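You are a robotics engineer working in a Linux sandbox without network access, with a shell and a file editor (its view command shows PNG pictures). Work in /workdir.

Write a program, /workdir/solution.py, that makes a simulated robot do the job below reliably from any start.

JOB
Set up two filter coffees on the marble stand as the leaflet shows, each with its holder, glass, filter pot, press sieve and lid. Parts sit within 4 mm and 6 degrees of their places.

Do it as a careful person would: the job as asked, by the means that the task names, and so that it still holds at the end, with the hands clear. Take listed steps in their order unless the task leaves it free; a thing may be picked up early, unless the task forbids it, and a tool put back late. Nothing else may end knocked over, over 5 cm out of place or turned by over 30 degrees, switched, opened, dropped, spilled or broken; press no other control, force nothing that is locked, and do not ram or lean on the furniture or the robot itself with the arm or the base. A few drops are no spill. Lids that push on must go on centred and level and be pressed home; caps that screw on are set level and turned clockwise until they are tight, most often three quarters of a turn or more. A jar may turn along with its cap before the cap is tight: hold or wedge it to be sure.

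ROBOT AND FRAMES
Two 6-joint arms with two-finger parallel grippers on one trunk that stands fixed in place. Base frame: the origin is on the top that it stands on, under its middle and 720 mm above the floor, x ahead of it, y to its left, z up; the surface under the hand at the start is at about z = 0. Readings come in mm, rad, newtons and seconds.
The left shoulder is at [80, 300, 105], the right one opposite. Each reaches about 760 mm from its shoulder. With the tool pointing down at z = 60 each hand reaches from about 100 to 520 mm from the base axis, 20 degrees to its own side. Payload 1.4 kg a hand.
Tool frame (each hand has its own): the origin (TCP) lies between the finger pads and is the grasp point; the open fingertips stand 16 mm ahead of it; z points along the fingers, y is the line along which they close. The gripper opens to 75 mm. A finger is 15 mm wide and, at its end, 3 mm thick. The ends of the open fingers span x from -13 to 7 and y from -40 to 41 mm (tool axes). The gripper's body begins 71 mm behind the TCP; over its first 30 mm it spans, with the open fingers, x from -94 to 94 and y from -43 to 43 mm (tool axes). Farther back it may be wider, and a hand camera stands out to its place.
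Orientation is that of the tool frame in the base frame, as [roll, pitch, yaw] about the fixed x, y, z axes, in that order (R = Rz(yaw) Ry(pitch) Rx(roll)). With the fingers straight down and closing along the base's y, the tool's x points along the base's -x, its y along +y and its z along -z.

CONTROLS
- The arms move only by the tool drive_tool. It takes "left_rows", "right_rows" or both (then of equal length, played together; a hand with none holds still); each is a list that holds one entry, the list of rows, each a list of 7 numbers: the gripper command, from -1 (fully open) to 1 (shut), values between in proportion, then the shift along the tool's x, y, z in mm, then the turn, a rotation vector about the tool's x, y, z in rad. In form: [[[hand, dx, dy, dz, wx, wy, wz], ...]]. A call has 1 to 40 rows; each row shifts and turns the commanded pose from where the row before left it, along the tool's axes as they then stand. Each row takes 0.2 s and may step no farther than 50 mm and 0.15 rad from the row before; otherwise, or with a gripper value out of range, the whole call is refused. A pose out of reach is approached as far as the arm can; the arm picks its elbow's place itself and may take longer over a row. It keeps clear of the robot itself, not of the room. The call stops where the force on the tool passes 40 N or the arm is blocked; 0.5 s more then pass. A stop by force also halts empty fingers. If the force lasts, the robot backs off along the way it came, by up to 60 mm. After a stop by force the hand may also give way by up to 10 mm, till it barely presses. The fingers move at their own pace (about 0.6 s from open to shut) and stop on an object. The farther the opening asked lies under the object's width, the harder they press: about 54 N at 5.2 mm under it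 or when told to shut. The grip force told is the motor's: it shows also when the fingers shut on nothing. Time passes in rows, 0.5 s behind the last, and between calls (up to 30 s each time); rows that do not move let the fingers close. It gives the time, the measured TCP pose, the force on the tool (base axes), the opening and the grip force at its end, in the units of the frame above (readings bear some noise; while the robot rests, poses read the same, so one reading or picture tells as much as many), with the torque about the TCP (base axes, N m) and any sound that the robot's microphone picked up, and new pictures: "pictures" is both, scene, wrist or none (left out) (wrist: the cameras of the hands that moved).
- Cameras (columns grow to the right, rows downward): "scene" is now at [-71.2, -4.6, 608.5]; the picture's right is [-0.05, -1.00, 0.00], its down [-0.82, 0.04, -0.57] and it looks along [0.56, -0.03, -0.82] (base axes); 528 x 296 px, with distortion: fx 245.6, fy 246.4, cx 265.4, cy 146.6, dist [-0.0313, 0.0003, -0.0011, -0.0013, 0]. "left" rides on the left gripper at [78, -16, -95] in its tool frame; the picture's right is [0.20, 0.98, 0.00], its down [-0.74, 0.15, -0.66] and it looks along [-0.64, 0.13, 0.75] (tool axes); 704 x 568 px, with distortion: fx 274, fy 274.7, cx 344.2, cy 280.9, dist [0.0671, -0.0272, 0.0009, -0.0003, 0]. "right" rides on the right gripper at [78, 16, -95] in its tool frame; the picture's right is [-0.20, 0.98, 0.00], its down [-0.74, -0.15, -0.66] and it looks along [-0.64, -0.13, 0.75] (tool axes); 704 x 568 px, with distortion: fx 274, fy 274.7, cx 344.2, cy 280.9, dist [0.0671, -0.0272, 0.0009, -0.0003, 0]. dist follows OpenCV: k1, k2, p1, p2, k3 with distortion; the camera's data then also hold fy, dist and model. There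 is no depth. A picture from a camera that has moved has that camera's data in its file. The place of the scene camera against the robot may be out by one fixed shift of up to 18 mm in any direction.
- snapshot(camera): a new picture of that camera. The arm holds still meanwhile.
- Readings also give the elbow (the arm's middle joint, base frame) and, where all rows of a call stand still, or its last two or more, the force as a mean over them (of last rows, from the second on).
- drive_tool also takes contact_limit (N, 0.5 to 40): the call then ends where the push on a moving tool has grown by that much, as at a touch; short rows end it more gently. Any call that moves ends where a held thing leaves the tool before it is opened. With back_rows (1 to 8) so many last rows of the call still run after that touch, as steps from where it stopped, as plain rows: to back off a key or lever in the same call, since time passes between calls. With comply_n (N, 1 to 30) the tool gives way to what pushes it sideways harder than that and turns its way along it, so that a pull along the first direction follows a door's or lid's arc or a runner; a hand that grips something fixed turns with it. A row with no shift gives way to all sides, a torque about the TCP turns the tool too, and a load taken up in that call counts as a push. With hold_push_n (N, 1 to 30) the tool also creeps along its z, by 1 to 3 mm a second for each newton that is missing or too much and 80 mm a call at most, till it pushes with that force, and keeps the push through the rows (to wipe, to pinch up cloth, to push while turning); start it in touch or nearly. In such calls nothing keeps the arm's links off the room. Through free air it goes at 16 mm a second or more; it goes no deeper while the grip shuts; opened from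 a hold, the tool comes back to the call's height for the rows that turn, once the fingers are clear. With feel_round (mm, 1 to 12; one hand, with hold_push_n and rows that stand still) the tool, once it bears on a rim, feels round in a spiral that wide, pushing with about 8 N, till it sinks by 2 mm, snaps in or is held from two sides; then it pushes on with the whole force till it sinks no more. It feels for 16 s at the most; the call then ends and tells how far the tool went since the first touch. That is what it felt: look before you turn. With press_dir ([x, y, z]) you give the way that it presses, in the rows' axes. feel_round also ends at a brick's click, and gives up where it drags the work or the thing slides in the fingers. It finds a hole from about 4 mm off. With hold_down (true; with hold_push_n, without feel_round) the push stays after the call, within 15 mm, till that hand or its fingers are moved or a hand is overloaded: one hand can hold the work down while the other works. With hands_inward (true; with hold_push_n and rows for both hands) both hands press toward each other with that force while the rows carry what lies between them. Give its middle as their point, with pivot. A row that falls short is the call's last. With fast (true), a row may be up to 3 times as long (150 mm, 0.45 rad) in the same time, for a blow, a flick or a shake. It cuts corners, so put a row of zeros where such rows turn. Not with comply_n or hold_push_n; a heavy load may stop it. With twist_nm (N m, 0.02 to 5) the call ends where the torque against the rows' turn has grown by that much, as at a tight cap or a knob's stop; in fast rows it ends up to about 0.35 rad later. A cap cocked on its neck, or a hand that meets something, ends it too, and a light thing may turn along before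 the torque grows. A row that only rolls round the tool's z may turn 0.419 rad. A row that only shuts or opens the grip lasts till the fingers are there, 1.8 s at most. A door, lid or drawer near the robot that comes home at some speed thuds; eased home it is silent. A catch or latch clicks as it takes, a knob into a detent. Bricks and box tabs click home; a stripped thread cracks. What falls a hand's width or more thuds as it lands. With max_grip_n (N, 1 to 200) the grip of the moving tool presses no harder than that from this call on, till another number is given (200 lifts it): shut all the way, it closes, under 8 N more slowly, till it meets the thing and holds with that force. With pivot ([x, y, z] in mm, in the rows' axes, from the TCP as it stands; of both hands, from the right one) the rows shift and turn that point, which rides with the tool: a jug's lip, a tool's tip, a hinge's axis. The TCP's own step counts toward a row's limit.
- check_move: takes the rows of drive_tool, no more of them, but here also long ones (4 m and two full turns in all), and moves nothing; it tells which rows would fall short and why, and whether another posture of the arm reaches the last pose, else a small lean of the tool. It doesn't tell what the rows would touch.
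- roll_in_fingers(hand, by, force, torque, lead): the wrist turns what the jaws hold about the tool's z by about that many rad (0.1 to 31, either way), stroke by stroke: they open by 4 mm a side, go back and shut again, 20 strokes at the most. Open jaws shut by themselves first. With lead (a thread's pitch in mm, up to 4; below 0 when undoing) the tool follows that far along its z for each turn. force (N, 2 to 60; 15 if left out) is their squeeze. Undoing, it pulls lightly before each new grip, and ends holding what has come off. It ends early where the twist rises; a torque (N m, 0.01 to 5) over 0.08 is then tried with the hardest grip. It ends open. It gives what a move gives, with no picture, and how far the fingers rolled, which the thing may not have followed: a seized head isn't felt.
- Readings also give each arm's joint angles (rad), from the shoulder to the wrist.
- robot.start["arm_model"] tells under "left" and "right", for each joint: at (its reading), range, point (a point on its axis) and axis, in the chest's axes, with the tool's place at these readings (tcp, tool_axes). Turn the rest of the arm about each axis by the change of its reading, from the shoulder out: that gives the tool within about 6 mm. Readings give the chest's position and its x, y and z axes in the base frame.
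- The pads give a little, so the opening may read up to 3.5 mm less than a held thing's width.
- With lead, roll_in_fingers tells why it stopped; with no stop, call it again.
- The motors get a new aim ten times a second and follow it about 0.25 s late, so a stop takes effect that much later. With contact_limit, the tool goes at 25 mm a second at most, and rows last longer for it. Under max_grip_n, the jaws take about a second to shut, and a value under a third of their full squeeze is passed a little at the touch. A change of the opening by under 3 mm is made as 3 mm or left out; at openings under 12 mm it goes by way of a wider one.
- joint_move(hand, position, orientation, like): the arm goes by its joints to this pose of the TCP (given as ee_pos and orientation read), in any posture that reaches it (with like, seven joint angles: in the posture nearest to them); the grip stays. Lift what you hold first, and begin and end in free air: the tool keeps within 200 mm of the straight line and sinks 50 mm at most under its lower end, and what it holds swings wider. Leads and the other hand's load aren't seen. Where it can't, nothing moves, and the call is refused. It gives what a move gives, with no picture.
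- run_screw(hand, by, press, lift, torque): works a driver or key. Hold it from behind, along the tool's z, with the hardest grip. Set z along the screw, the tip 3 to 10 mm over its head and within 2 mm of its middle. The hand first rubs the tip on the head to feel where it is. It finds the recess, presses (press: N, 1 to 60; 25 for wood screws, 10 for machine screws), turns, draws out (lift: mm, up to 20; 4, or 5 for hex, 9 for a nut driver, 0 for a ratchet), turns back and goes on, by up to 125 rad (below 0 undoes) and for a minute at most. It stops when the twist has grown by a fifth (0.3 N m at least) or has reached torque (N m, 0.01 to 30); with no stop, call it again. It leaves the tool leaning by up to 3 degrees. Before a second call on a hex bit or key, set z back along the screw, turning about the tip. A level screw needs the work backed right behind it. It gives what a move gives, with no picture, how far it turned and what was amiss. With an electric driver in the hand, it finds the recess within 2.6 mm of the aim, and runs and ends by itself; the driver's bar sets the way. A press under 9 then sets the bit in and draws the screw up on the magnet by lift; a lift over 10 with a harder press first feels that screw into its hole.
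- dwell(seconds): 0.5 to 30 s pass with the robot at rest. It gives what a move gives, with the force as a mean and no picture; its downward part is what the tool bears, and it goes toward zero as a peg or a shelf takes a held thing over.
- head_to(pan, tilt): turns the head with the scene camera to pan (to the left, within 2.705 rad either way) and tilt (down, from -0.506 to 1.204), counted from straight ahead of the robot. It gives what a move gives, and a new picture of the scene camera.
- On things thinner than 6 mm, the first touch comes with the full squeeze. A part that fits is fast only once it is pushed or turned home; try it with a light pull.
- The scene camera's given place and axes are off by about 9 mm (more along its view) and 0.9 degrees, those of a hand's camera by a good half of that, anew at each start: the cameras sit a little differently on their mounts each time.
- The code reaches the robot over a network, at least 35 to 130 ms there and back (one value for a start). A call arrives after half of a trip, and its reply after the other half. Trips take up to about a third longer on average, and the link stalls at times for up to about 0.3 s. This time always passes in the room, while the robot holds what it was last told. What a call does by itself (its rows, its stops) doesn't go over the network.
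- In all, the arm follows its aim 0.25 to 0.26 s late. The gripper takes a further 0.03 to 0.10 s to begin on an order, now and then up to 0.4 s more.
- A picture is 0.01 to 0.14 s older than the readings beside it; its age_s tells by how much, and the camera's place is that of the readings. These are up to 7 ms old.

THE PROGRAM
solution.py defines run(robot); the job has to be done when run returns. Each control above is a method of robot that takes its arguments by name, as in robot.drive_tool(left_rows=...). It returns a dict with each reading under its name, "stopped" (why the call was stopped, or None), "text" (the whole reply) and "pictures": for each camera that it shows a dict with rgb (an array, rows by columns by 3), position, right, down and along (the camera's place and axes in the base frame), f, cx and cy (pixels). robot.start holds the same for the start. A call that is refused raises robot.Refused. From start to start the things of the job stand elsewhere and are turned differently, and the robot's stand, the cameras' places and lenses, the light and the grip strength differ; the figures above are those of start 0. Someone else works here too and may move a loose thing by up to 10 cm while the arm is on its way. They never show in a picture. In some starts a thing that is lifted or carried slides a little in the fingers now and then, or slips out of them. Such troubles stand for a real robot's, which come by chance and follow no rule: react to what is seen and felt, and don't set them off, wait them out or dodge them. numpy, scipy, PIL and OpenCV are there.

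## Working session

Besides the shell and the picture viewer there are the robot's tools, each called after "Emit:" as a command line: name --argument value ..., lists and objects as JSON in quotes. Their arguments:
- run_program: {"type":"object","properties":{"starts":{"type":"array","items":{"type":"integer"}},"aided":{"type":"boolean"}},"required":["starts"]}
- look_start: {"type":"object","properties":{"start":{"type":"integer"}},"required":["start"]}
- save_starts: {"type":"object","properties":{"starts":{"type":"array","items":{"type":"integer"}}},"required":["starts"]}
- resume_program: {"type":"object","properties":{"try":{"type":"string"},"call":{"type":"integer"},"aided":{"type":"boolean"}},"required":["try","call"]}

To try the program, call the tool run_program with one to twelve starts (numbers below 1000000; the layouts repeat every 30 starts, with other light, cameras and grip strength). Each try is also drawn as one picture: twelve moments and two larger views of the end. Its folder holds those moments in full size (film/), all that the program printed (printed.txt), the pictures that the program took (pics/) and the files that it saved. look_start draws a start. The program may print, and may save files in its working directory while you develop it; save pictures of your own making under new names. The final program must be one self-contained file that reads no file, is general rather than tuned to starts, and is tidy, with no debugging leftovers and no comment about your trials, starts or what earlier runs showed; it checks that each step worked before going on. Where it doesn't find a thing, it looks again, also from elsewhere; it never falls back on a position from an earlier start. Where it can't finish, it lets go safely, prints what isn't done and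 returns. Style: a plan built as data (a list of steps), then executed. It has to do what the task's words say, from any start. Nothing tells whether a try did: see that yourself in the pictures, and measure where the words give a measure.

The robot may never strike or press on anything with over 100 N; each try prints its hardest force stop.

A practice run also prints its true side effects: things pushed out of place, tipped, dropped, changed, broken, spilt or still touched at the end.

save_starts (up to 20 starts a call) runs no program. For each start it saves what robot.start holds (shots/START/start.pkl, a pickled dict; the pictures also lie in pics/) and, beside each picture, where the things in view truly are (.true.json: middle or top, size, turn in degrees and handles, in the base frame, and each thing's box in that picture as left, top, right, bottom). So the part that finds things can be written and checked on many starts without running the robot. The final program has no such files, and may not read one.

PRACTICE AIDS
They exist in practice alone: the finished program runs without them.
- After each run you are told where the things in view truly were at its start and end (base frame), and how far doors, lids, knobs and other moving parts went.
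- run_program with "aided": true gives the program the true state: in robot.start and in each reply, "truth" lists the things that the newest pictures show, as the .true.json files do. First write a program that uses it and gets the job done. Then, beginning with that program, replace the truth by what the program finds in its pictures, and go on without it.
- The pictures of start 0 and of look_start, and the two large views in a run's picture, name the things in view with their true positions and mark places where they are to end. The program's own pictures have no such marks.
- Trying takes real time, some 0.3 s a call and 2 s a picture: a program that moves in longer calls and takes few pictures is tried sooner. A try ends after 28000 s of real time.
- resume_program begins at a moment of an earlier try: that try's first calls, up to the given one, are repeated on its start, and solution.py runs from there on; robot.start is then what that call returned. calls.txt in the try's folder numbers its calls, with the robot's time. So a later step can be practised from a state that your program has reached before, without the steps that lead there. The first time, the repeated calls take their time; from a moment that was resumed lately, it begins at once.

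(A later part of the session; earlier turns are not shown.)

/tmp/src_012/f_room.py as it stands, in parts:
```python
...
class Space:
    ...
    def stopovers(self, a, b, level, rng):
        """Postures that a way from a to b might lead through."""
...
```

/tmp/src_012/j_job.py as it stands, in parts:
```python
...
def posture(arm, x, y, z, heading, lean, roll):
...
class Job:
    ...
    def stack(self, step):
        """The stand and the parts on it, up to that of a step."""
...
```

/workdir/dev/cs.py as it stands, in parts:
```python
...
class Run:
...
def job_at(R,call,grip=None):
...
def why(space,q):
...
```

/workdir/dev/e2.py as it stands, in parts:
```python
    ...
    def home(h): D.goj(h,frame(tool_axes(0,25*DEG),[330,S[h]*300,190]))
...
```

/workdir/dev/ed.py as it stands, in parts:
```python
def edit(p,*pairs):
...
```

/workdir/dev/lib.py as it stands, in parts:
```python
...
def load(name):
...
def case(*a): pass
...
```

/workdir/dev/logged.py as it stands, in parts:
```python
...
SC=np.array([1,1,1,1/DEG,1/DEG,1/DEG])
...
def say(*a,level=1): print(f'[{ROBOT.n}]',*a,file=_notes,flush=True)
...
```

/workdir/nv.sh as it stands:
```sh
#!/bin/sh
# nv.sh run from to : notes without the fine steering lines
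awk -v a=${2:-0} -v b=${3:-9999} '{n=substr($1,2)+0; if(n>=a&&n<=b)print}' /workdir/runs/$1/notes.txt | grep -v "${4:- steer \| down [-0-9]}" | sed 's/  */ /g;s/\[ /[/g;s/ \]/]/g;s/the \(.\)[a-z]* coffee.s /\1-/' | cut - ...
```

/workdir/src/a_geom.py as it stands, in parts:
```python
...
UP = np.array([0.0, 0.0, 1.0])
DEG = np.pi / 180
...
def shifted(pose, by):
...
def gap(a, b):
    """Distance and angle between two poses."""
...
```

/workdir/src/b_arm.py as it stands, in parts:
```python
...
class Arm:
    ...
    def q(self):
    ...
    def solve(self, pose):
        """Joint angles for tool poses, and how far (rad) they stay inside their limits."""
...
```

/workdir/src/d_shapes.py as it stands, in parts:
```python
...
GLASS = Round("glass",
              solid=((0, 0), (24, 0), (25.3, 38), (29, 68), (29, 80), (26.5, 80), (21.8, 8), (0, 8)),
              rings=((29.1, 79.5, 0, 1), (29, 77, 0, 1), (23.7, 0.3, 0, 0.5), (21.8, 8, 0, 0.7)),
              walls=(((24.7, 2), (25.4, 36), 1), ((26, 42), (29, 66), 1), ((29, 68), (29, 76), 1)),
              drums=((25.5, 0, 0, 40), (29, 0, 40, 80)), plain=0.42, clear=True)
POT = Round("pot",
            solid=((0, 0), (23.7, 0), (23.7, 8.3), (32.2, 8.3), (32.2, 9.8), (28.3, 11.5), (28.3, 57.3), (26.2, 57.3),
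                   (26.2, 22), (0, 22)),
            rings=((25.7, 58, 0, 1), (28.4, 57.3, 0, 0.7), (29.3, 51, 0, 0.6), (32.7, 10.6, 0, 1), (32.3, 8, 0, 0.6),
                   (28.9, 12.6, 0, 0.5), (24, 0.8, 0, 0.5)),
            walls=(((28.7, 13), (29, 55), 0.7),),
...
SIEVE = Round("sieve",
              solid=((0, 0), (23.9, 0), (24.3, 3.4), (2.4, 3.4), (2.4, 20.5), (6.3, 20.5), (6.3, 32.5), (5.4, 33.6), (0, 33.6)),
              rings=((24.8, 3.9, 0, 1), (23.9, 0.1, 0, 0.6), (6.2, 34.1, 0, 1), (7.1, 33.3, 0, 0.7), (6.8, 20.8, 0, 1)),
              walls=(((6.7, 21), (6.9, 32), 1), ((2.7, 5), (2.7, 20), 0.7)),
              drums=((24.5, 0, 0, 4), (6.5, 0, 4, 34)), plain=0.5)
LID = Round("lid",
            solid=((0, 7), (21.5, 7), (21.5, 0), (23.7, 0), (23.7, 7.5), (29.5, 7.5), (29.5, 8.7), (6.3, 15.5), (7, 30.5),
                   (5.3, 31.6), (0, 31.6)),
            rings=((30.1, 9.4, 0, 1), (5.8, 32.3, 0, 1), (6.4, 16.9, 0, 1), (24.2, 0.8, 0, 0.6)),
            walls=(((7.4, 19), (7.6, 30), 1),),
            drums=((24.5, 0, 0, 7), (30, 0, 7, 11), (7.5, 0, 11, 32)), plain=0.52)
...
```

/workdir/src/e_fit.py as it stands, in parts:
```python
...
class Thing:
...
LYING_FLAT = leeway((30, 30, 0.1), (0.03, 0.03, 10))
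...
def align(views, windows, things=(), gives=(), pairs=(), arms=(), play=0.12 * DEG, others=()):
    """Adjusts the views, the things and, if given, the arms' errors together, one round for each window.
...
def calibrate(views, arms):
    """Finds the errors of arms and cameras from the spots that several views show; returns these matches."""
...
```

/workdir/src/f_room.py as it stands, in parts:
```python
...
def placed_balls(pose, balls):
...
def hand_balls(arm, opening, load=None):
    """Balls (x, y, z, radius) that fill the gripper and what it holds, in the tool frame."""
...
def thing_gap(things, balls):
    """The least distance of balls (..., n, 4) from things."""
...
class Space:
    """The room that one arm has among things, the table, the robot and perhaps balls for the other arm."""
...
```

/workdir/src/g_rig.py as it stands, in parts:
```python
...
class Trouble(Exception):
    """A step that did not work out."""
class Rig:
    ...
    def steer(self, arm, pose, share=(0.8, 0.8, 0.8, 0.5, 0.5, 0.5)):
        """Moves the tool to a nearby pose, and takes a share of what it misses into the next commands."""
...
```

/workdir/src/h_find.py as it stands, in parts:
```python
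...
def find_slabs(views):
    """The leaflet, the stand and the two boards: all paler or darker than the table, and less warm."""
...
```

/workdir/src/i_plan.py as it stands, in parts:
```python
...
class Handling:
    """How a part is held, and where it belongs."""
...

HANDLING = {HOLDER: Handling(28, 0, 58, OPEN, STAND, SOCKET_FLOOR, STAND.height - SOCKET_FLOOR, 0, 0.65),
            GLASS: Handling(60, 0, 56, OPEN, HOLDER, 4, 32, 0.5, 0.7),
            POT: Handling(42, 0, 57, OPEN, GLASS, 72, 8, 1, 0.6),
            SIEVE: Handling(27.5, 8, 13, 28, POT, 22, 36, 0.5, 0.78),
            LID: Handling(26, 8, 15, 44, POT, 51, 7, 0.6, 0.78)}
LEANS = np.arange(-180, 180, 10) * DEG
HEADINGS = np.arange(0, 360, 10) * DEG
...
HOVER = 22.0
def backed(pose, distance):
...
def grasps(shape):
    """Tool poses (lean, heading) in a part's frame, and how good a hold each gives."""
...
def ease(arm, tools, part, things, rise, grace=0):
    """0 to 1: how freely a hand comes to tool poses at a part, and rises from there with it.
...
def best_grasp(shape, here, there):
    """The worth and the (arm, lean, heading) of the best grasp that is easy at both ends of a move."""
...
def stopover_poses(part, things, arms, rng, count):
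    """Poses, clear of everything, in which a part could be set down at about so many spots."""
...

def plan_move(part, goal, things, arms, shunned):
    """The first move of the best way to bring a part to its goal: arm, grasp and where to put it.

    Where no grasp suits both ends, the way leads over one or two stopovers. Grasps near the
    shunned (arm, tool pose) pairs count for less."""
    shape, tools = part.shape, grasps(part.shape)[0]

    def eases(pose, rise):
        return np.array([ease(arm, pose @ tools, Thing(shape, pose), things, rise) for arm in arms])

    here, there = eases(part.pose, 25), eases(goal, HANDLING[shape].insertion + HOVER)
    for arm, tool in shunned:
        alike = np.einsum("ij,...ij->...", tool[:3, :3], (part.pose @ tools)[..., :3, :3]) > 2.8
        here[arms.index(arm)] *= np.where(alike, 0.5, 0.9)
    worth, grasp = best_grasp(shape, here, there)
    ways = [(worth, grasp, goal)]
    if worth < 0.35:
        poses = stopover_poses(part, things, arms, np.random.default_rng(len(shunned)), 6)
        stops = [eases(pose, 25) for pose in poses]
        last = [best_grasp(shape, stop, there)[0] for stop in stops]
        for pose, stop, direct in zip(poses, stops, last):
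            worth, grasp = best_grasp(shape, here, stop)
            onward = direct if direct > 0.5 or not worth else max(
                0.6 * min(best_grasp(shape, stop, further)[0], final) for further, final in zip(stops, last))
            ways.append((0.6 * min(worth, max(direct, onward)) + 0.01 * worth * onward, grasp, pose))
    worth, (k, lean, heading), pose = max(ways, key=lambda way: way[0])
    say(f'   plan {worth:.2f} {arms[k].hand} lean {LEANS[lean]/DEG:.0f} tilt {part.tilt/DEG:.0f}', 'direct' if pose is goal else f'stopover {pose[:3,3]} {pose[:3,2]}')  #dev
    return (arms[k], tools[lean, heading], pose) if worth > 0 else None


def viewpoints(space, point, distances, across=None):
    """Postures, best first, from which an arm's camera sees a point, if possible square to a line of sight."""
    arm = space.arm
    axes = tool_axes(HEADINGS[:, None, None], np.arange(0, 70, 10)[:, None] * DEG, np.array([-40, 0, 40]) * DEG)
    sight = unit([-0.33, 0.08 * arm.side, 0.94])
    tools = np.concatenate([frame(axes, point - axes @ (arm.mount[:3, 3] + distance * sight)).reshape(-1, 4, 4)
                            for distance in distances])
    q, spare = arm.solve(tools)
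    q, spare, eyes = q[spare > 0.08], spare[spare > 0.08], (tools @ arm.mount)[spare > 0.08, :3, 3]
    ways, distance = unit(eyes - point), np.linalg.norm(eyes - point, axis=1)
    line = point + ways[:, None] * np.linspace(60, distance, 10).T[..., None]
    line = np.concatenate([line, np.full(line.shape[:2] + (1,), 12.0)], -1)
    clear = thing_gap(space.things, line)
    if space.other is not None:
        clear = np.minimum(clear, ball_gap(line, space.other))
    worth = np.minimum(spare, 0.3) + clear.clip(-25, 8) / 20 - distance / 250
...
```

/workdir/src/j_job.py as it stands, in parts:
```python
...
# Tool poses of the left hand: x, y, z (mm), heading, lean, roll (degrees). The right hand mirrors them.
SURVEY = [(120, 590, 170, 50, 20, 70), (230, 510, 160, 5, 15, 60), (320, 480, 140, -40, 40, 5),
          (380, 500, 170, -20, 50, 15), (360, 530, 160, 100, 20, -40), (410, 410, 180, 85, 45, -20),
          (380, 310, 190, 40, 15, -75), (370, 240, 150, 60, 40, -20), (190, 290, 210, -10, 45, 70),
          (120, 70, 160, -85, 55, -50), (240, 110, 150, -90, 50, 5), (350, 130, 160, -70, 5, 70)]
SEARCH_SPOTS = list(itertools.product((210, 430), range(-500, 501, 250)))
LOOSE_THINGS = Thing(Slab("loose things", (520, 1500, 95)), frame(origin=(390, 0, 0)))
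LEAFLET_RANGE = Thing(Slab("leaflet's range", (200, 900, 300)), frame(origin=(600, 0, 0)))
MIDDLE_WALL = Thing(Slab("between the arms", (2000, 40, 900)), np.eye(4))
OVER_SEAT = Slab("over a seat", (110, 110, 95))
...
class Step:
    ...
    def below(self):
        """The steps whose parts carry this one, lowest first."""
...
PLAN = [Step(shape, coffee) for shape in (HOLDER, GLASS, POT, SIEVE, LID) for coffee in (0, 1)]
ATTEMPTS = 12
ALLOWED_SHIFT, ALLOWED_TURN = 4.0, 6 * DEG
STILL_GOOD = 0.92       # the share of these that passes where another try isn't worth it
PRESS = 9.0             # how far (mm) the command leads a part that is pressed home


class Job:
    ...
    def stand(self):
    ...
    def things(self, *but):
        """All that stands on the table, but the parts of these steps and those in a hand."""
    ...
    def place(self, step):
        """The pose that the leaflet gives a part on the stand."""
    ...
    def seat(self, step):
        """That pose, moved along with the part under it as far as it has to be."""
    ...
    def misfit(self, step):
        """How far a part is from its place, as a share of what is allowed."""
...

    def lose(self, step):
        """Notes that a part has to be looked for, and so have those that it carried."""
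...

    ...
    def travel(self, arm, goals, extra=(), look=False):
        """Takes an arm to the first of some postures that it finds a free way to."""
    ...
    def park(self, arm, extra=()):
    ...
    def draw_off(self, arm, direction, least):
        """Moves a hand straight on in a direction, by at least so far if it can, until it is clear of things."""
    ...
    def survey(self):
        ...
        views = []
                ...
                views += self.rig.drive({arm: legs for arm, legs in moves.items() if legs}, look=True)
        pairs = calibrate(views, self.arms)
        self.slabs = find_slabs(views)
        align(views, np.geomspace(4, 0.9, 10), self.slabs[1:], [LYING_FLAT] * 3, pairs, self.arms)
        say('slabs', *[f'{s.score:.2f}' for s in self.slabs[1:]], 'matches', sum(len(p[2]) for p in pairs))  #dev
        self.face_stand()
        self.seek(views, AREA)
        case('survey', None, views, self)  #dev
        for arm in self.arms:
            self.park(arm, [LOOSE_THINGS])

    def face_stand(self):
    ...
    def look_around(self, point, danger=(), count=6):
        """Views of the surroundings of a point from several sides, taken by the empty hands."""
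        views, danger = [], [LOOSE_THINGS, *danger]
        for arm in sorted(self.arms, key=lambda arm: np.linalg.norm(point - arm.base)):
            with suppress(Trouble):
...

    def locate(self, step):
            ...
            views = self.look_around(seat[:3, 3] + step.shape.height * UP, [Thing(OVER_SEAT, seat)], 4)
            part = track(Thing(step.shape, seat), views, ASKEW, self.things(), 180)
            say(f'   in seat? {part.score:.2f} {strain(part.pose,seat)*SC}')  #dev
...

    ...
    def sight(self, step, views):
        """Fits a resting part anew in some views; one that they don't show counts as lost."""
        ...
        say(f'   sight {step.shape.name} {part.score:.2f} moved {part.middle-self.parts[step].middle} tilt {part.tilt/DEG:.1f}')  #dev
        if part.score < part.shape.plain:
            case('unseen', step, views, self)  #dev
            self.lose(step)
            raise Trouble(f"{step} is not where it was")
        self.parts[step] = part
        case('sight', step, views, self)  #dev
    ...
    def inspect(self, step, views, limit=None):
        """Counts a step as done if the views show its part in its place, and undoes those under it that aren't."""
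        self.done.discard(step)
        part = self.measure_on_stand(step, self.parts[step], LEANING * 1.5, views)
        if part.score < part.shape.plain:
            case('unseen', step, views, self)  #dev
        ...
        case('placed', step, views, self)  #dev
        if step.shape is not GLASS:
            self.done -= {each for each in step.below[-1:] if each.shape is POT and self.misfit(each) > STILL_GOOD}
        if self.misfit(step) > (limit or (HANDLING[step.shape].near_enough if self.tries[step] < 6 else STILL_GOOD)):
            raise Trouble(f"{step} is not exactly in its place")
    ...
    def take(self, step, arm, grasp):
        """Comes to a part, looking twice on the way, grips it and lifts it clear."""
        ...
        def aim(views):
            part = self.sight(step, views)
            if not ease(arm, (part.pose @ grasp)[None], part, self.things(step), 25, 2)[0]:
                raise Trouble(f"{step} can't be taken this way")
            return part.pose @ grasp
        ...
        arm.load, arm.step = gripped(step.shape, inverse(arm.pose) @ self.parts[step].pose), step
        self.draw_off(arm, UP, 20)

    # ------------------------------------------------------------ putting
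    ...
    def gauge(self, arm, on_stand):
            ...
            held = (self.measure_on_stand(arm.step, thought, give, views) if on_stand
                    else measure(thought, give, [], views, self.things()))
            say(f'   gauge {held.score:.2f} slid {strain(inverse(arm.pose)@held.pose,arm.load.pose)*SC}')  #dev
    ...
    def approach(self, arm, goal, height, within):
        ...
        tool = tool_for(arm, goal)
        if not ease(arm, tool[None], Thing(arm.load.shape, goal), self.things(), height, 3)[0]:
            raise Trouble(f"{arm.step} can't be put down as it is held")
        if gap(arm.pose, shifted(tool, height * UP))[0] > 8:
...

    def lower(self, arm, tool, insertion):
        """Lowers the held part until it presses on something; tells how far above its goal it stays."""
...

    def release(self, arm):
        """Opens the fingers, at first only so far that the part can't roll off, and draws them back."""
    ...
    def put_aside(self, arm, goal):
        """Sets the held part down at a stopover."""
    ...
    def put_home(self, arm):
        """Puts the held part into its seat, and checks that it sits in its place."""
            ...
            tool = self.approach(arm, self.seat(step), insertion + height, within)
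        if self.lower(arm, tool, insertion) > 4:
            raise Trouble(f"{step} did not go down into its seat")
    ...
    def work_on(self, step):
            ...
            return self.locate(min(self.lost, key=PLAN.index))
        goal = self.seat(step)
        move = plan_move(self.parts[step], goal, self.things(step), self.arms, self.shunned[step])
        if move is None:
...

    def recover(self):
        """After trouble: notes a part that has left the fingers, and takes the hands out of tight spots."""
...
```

```bash
cd /workdir; python - <<'E'
import sys;sys.path.insert(0,'dev');from ed import edit
edit('src/i_plan.py',("HOLDER: Handling(28, 0,","HOLDER: Handling(30, 0,"),
(("def plan_move","def viewpoints"),'''def plan_move(part, goal, things, arms, shunned):
    """The first move of the best way to bring a part to its goal, or just aside: arm, grasp and where to put it.

    Where no grasp suits both ends, the way leads over one or two stopovers. Grasps near the
    shunned (arm, tool pose) pairs count for less."""
    shape, tools = part.shape, grasps(part.shape)[0]

    def eases(pose, rise):
        return np.array([ease(arm, pose @ tools, Thing(shape, pose), things, rise) for arm in arms])

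    here = eases(part.pose, 25)
    there = np.ones_like(here) if goal is None else eases(goal, HANDLING[shape].insertion + HOVER)
    for arm, tool in shunned:
        alike = np.einsum("ij,...ij->...", tool[:3, :3], (part.pose @ tools)[..., :3, :3]) > 2.8
        here[arms.index(arm)] *= np.where(alike, 0.5, 0.9)
    worth, grasp = best_grasp(shape, here, there * (goal is not None))
    ways = [(worth, grasp, goal)]
    if worth < 0.35:
        poses = stopover_poses(part, things, arms, np.random.default_rng(len(shunned)), 6)
        stops = [eases(pose, 25) for pose in poses]
        last = [best_grasp(shape, stop, there)[0] for stop in stops]
        for pose, stop, direct in zip(poses, stops, last):
            worth, grasp = best_grasp(shape, here, stop)
            onward = direct if direct > 0.5 or not worth else max(
                0.6 * min(best_grasp(shape, stop, further)[0], final) for further, final in zip(stops, last))
            ways.append((0.6 * min(worth, max(direct, onward)) + 0.01 * worth * onward, grasp, pose))
    worth, (k, lean, heading), pose = max(ways, key=lambda way: way[0])
    say(f'   plan {worth:.2f} {arms[k].hand} lean {LEANS[lean]/DEG:.0f} tilt {part.tilt/DEG:.0f}', 'direct' if pose is goal else f'stopover {pose[:3,3]} {pose[:3,2]}')  #dev
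    return (arms[k], tools[lean, heading], pose) if worth > 0 else None


'''))
edit('src/j_job.py',
(("SURVEY = ","SEARCH_SPOTS"),'''SURVEY = [(120, 590, 170, 50, 20, 70), (230, 510, 160, 5, 15, 60), (320, 480, 140, -40, 40, 5),
          (420, 580, 150, -20, 30, 0), (380, 500, 170, -20, 50, 15), (360, 530, 160, 100, 20, -40),
          (410, 410, 180, 85, 45, -20), (380, 310, 190, 40, 15, -75), (370, 240, 150, 60, 40, -20),
          (190, 290, 210, -10, 45, 70), (120, 70, 160, -85, 55, -50), (240, 110, 150, -90, 50, 5),
          (350, 130, 160, -70, 5, 70)]
ACROSS = [(385, 50, 155, -25, 20, 15), (370, -110, 165, -70, 40, -25), (360, -230, 175, -45, 55, 10),
          (300, -100, 165, -20, 45, 30)]
'''),
("ATTEMPTS = 12","ATTEMPTS = 24"),
("""PRESS = 9.0             # how far (mm) the command leads a part that is pressed home
""","""PRESS = 9.0             # how far (mm) the command leads a part that is pressed down
TOUCH = 2.0             # the same for a part that is as deep as it should be
"""),
("""        pairs = calibrate(views, self.arms)
        self.slabs = find_slabs(views)
        align(views, np.geomspace(4, 0.9, 10), self.slabs[1:], [LYING_FLAT] * 3, pairs, self.arms)
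""","""        unknown = [LOOSE_THINGS, LEAFLET_RANGE]
        for arm in self.arms:
            self.park(arm.other, unknown)
            for pose in ACROSS:
                with suppress(Trouble):
                    views += self.travel(arm, [posture(arm, *pose)], unknown, look=True)
        self.park(self.arms[-1], unknown)
        pairs = calibrate(views, self.arms)
        self.slabs = find_slabs(views)
        align(views, np.geomspace(5, 0.9, 14), self.slabs[1:], [LYING_FLAT] * 3, pairs, self.arms)
"""),
("""        case('survey', None, views, self)  #dev
        for arm in self.arms:
            self.park(arm, [LOOSE_THINGS])
""","""        case('survey', None, views, self)  #dev
"""),
("""        views, danger = [], [LOOSE_THINGS, *danger]
""","""        views, danger = [], [LOOSE_THINGS, *danger, *(self.parts[step] for step in self.lost & set(self.parts))]
"""),
("self.things(), 180)","self.things())"),
("""        if part.score < part.shape.plain:
            case('unseen', step, views, self)  #dev
            self.lose(step)
            raise Trouble(f"{step} is not where it was")
""","""        if part.score < part.shape.plain - 0.1 * (np.linalg.norm(part.middle - self.parts[step].middle) < 4):
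            case('unseen', step, views, self)  #dev
            self.lose(step)
            raise Trouble(f"{step} is not where it was")
"""),
("""        if step.shape is not GLASS:
            self.done -= {each for each in step.below[-1:] if each.shape is POT and self.misfit(each) > STILL_GOOD}
""","""        if step.shape in (SIEVE, LID) and self.misfit(step.below[-1]) > STILL_GOOD + 0.08 * (step.shape is LID):
            self.done.discard(step.below[-1])
"""),
("""            part = self.sight(step, views)
            if not ease(arm, (part.pose @ grasp)[None], part, self.things(step), 25, 2)[0]:
                raise""","""            before, part = self.parts[step], self.sight(step, views)
            if (gap(part.pose, before.pose)[1] > 0.5
                    or not ease(arm, (part.pose @ grasp)[None], part, self.things(step), 25, 2)[0]):
                raise"""),
("""        self.draw_off(arm, UP, 20)
""","""        self.done.discard(step)
        self.draw_off(arm, UP, 20 + handling.insertion * self.is_seated(step))
"""),
("""    def lose(self, step):""","""    def is_seated(self, step):
        return np.linalg.norm((self.parts[step].pose - self.place(step))[:3, 3]) < 20

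    def lose(self, step):"""),
("""        if not ease(arm, tool[None], Thing(arm.load.shape, goal), self.things(), height, 3)[0]:
""","""        if gap(arm.pose, tool)[1] > 0.3 or not ease(arm, tool[None], Thing(arm.load.shape, goal), self.things(), height, 3)[0]:
"""),
(("    def lower(","    def release"),'''    def lower(self, arm, tool, insertion, lightly=False):
        """Lowers the held part until it presses on something; tells how far above its goal it stays.

        Pressing makes the arm give way sideways, so a light touch will do where the part is home."""
        height, miss = insertion + 2.5, np.zeros(6)
        while miss[2] > -(TOUCH if lightly and height - miss[2] < 1 else PRESS) and height > -2 * PRESS:
            height -= 5 if 7 < height < insertion - 3 or (height < 0 and not lightly) else 2.5
            miss = self.rig.steer(arm, shifted(tool, height * UP), 0.5 * np.array([1, 1, 0, 0, 0, 0]) * (miss[2] > -4))
            say(f'      down {height} {miss*SC} F {self.rig.reply[arm.hand+"_ft_force"]}')  #dev
        height -= miss[2]
        if miss[2] < -4:
            self.rig.steer(arm, shifted(tool, (height - 1) * UP), np.zeros(6))
        say(f'   lowered to {height:.1f}')  #dev
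        return height

'''),
("self.lower(arm, tool, insertion) > 4","self.lower(arm, tool, insertion, lightly=True) > 4"),
(("        goal = self.seat(step)\n        move","    def recover"),'''        in_the_way = [each for each in PLAN[PLAN.index(step) + 1:] if each.coffee == step.coffee and self.is_seated(each)]
        return self.move(in_the_way[-1], None) if in_the_way else self.move(step, self.seat(step))

    def move(self, step, goal):
        """Takes a part to its seat or a stopover on the way there; without a goal, to a stopover."""
        way = plan_move(self.parts[step], goal, self.things(step), self.arms, self.shunned[step])
        if way is None:
            self.lose(step)
            raise Trouble(f"no hand can move {step}")
        arm, grasp, target = way
        self.shunned[step].append((arm, self.parts[step].pose @ grasp))
        self.take(step, arm, grasp)
        self.shunned[step].pop()
        return self.put_home(arm) if target is goal else self.put_aside(arm, target)

    def review(self):
        """A last look at both coffees; what has been disturbed since it was placed is no longer done."""
        views = self.look_around(self.stand.middle + 100 * UP, count=4)
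        for step in PLAN[:2] + PLAN[-2:]:
            self.inspect(step, views, 1)

'''))
E
grep -n "lower(" src/j_job.py; ./nv.sh 013_start7 69 | grep -v " fit " | head -30; cat > dev/t46.py <<'E'
exec(open('/workdir/dev/cs.py').read())
R=Run('013_start7');c=[c for c in R.C if c['kind']=='locate'][0];J=job_at(R,c['call']);st=PLAN[3];p=J.parts[st];print(p.middle,p.pose[:3,2],J.slabs[0].pose)
tools=p.pose@grasps(GLASS)[0];a=J.arms[1]
stages=np.stack([tools,backed(tools,35),backed(tools,70),shifted(tools,25*UP)],-3);q,sp=a.solve(stages);S=Space(a,J.things(st),None,75)
room=S.room(q).min(-1);own=thing_gap([p],placed_balls(tools,hand_balls(a,75)))
for i,j in sorted(zip(*np.nonzero(sp.min(-1)>-0.05)),key=lambda k:-room[k])[:14]:
    print(round(LEANS[i]/DEG),round(HEADINGS[j]/DEG),'z',tools[i,j,:3,2],f'spare {sp[i,j].min():.2f} own {own[i,j]:.0f}',why(S,q[i,j,S.room(q[i,j]).argmin()]))
print('--');
for i,j in sorted(zip(*np.nonzero(room>1)),key=lambda k:-sp[k].min())[:8]:
    print(round(LEANS[i]/DEG),round(HEADINGS[j]/DEG),'z',tools[i,j,:3,2],f'spare {sp[i,j]} own {own[i,j]:.0f}',why(S,q[i,j,S.room(q[i,j]).argmin()]),q[i,j,0])
E
OMP_NUM_THREADS=1 python dev/t46.py
```

```text
354:    def lower(self, arm, tool, insertion, lightly=False):
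384:        self.lower(arm, self.approach(arm, goal, 4, 2), 0)
396:        if self.lower(arm, tool, insertion, lightly=True) > 4:
483:        self.lower(arm, shifted(arm.pose, -held.pose[2, 3] * UP), held.pose[2, 3])
[69] placed 0.23 [0.06 0.74 0.15 -0.54 0.02 0.12] below []
[69] l-glass try 1
[69] plan 0.33 left lean 110 tilt 86 stopover [248.67 512.26 23.94] [-0.72 0.69 0.07]
[72] sight glass 0.61 moved [-1.22 -0.22 -0.87] tilt 85.8
[73] sight glass 0.63 moved [0.23 0.04 0.06] tilt 85.9
[77] gripped 57.1 16.2 miss [-0.52 -0.26 2.22]
[82] gauge 0.54 slid [1.02 -0.24 0.82 0.19 -1.32 -0.72]
[89] lowered to 1.1
[94] sight glass 0.56 moved [-0.28 0.94 -0.63] tilt 86.0
[94] l-glass try 2
[94] plan 0.65 left lean 60 tilt 86 direct
[97] sight glass 0.77 moved [-0.02 -2.25 0.81] tilt 85.6
[98] sight glass 0.54 moved [0.7 0.12 0.08] tilt 85.7
[104] gripped 56.3 16.4 miss [-0.7 1. 1.28]
[109] gauge 0.59 slid [2.4 0.09 -0.96 0. 0.46 -0.05]
[114] gauge 0.59 slid [0.35 0.08 -0.13 -0.01 -0.01 0.]
[130] lowered to 0.1
[133] placed 0.39 [1.79 -0.93 1.17 -1.32 -1.81 75.02] below [0.25]
[133] r-glass try 1
[133] plan 0.00 left lean -180 tilt 87 direct
[133] !! no hand can move r-glass
[134] r-glass try 2
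[143] found r-glass 0.59 [563.3 -245.84 27.44] tilt 87
[143] r-glass try 3
[143] plan 0.00 left lean -180 tilt 87 direct
[143] !! no hand can move r-glass
[143] r-glass try 4
[151] found r-glass 0.60 [563.32 -245.85 27.6] tilt 86
[151] r-glass try 5
[151] plan 0.00 left lean -180 tilt 86 directTraceback (most recent call last):
  File "/workdir/dev/t46.py", line 2, in <module>
    R=Run('013_start7');c=[c for c in R.C if c['kind']=='locate'][0];J=job_at(R,c['call']);st=PLAN[3];p=J.parts[st];print(p.middle,p.pose[:3,2],J.slabs[0].pose)
                                                                                                        ~~~~~~~^^^^
KeyError: Step(shape=Round(name='glass', solid=((0, 0), (24, 0), (25.3, 38), (29, 68), (29, 80), (26.5, 80), (21.8, 8), (0, 8)), rings=((29.1, 79.5, 0, 1), (29, 77, 0, 1), (23.7, 0.3, 0, 0.5), (21.8, 8, 0, 0.7)), walls=(((24.7, 2), (25.4, 36), 1), ((26, 42), (29, 66), 1), ((29, 68), (29, 76), 1)), drums=((25.5, 0, 0, 40), (29, 0, 40, 80)), plain=0.42, wire=(), clear=True), coffee=1)
```

View /workdir/runs/013_start7/film.png

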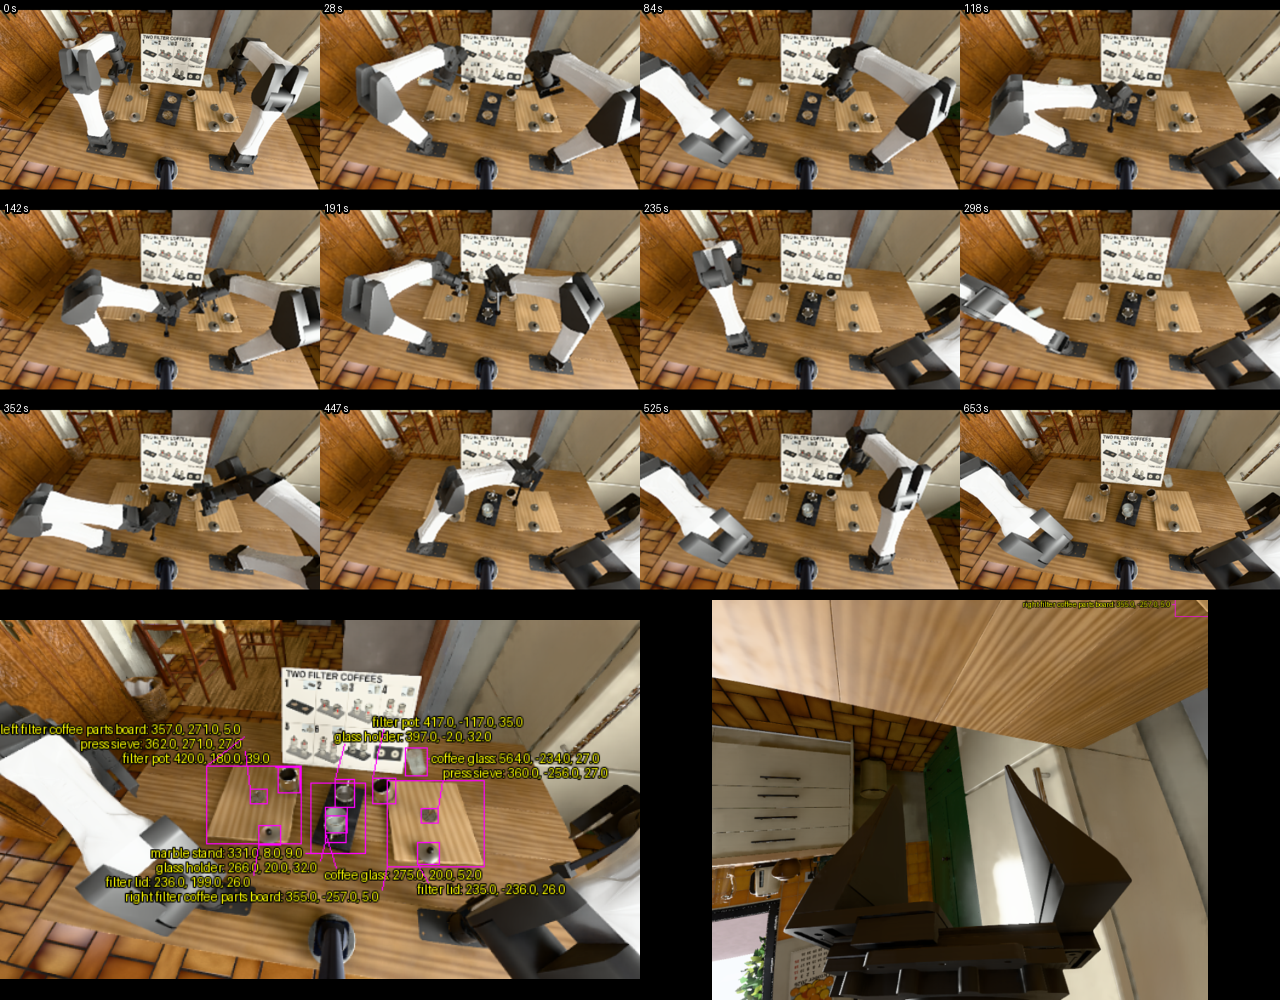

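```bash
cd /workdir && ls && wc -l src/*.py && cat mk.sh && cat dev/logged.py && cat dev/cs.py && cat dev/t46.py
```

```text
__pycache__
dev
ev.sh
mk.sh
mont.py
nv.sh
pics
runs
shots
solution.py
src
start0
v
   114 src/a_geom.py
   139 src/b_arm.py
   162 src/c_cam.py
   208 src/d_shapes.py
   175 src/e_fit.py
   153 src/f_room.py
   100 src/g_rig.py
   277 src/h_find.py
   170 src/i_plan.py
   505 src/j_job.py
  2003 total
#!/bin/sh
cd /workdir && cat src/[a-j]_*.py dev/logged.py > solution.py && python -m py_compile solution.py && echo ok


import pickle,time,traceback
np.set_printoptions(precision=2,suppress=True,linewidth=200)
class Logged:
    def __init__(s,robot):
        s._r=robot;s.start=robot.start;s.Refused=robot.Refused;s._f=open('log.pkl','wb');s.n=0;s.pics=0;s.wait=0;s.keep(robot.start,None)
    def keep(s,r,call):
        d=dict(r);d['call']=call
        d['pictures']={c:{**{k:v for k,v in p.items() if k!='rgb'},'png':cv2.imencode('.png',np.ascontiguousarray(p['rgb']),[cv2.IMWRITE_PNG_COMPRESSION,1])[1]} for c,p in (r.get('pictures') or {}).items()}
        s.pics+=len(d['pictures']);pickle.dump(d,s._f);s._f.flush()
    def __getattr__(s,name):
        def f(**kw):
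            t=time.time();r=getattr(s._r,name)(**kw);s.wait+=time.time()-t;s.n+=1;s.keep(r,(name,kw));return r
        return f
_run=run
def run(robot):
    global ROBOT
    R=ROBOT=Logged(robot);t=time.time();c=time.process_time()
    try: _run(R)
    except Exception: print(traceback.format_exc())
    print(f'calls {R.n} pics {R.pics} wall {time.time()-t:.0f} robot {R.wait:.0f} cpu {time.process_time()-c:.0f}')
SC=np.array([1,1,1,1/DEG,1/DEG,1/DEG])
_notes=open('notes.txt','w')
def say(*a,level=1): print(f'[{ROBOT.n}]',*a,file=_notes,flush=True)
_cases=open('cases.pkl','wb')
_init=View.__init__
def _v(self,*a): _init(self,*a);self.call=ROBOT.n
View.__init__=_v
def case(kind,step,views,job):
    pickle.dump(dict(kind=kind,step=step and PLAN.index(step),call=ROBOT.n,views=[(v.call,v.arm.hand,v.play) for v in views],errors=[a.errors for a in job.arms],
        slabs=[(s.pose,s.score) for s in job.slabs],parts={PLAN.index(s):(p.pose,p.score) for s,p in job.parts.items() if s not in job.lost},
        done=[PLAN.index(s) for s in job.done],tools=[a.pose for a in job.arms],loads=[a.load and a.load.pose for a in job.arms]),_cases);_cases.flush()
def dump(job): case('trouble',next((a.step for a in job.arms if a.load),None),[],job)
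exec(open('/workdir/dev/vw.py').read())
def stream(p):
    f=open(p,'rb');out=[]
    try:
        while True: out.append(pickle.load(f))
    except EOFError: return out
class Run:
    def __init__(s,name):
        s.name=name;s.L=stream(f'/workdir/runs/{name}/log.pkl');s.C=stream(f'/workdir/runs/{name}/cases.pkl')
        s.arms=Rig(Fake(s.L[0])).arms;s.state=[]
        for d in s.L:
            if 'left_ee_pos' in d:
                for a in s.arms: a.note(d)
            s.state.append([(a.motors,a.slack,a.opening) for a in s.arms])
    def views(s,c,play=True):
        for a,e in zip(s.arms,c['errors']): a.adjust(e)
        V=[]
        for call,hand,p in c['views']:
            for a,st in zip(s.arms,s.state[call]): a.motors,a.slack,a.opening=st
            k=HANDS.index(hand);pic=dict(s.L[call]['pictures'][hand]);pic['rgb']=cv2.imdecode(pic['png'],1)
            v=View(pic,s.arms[k]);v.play=p*play;v.update();v.call=call;V.append(v)
        return V
    def things(s,c):
        return [Thing(sh,*p) for sh,p in zip((LEAFLET,STAND,BOARD,BOARD),c['slabs'])],{k:Thing(PLAN[k].shape,*p) for k,p in c['parts'].items()}
    def at(s,call): return [c for c in s.C if c['call']==call][-1]
    def truth(s,c,thing,near=None):
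        T=[o for o in s.L[c['call']].get('truth') or [] if NAMES.get(o['name']) is thing.shape]
        return min(T,key=lambda o:np.linalg.norm(o['centre']-thing.middle)) if T else None
def centre(t): return carry(t.pose,np.array([[9.8*(t.shape is HOLDER),0,dict(holder=24,glass=40,pot=29,sieve=17,lid=16,stand=8.5,board=5,leaflet=0)[t.shape.name]]]))[0]
class Fake:
    Refused=RuntimeError
    def __init__(s,start): s.start=start
def job_at(R,call,grip=None):
    c=[c for c in R.C if c['call']<=call][-1];J=Job(Fake(R.L[0]));J.slabs,parts=R.things(c)
    J.parts={PLAN[k]:p for k,p in parts.items()};J.lost=set(PLAN)-set(J.parts);J.done={PLAN[k] for k in c['done']}
    for k,(a,e) in enumerate(zip(J.arms,c['errors'])):
        a.adjust(e)
        if c['loads'][k] is not None: a.step=PLAN[c['step']];a.load=Thing(a.step.shape,c['loads'][k])
        if grip and R.state[grip][k][2]<70 and R.L[grip][a.hand+'_gripper_force']>5:
            a.motors,a.slack,a.opening=R.state[grip][k];a.step=PLAN[c['step']];a.load=gripped(a.step.shape,inverse(a.pose)@J.parts[a.step].pose)
        a.motors,a.slack,a.opening=R.state[call][k]
    return J
def why(space,q):
    tool,points,_=space.arm.chain(q);hand=placed_balls(tool,space.hand);whole=np.vstack([hand,link_balls(points,2,4,50)]);points[0,2]=20
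    d={'table':(whole[:,2]-whole[:,3]).min(),'self':ball_gap(hand,link_balls(points,0,2,42)),**{t.shape.name+str(i):thing_gap([t],whole) for i,t in enumerate(space.things)}}
    if space.other is not None: d['other']=ball_gap(whole,space.other)
    return ' '.join(f'{k} {v:.0f}' for k,v in sorted(d.items(),key=lambda kv:kv[1])[:3])
exec(open('/workdir/dev/cs.py').read())
R=Run('013_start7');c=[c for c in R.C if c['kind']=='locate'][0];J=job_at(R,c['call']);st=PLAN[3];p=J.parts[st];print(p.middle,p.pose[:3,2],J.slabs[0].pose)
tools=p.pose@grasps(GLASS)[0];a=J.arms[1]
stages=np.stack([tools,backed(tools,35),backed(tools,70),shifted(tools,25*UP)],-3);q,sp=a.solve(stages);S=Space(a,J.things(st),None,75)
room=S.room(q).min(-1);own=thing_gap([p],placed_balls(tools,hand_balls(a,75)))
for i,j in sorted(zip(*np.nonzero(sp.min(-1)>-0.05)),key=lambda k:-room[k])[:14]:
    print(round(LEANS[i]/DEG),round(HEADINGS[j]/DEG),'z',tools[i,j,:3,2],f'spare {sp[i,j].min():.2f} own {own[i,j]:.0f}',why(S,q[i,j,S.room(q[i,j]).argmin()]))
print('--');
for i,j in sorted(zip(*np.nonzero(room>1)),key=lambda k:-sp[k].min())[:8]:
    print(round(LEANS[i]/DEG),round(HEADINGS[j]/DEG),'z',tools[i,j,:3,2],f'spare {sp[i,j]} own {own[i,j]:.0f}',why(S,q[i,j,S.room(q[i,j]).argmin()]),q[i,j,0])
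```

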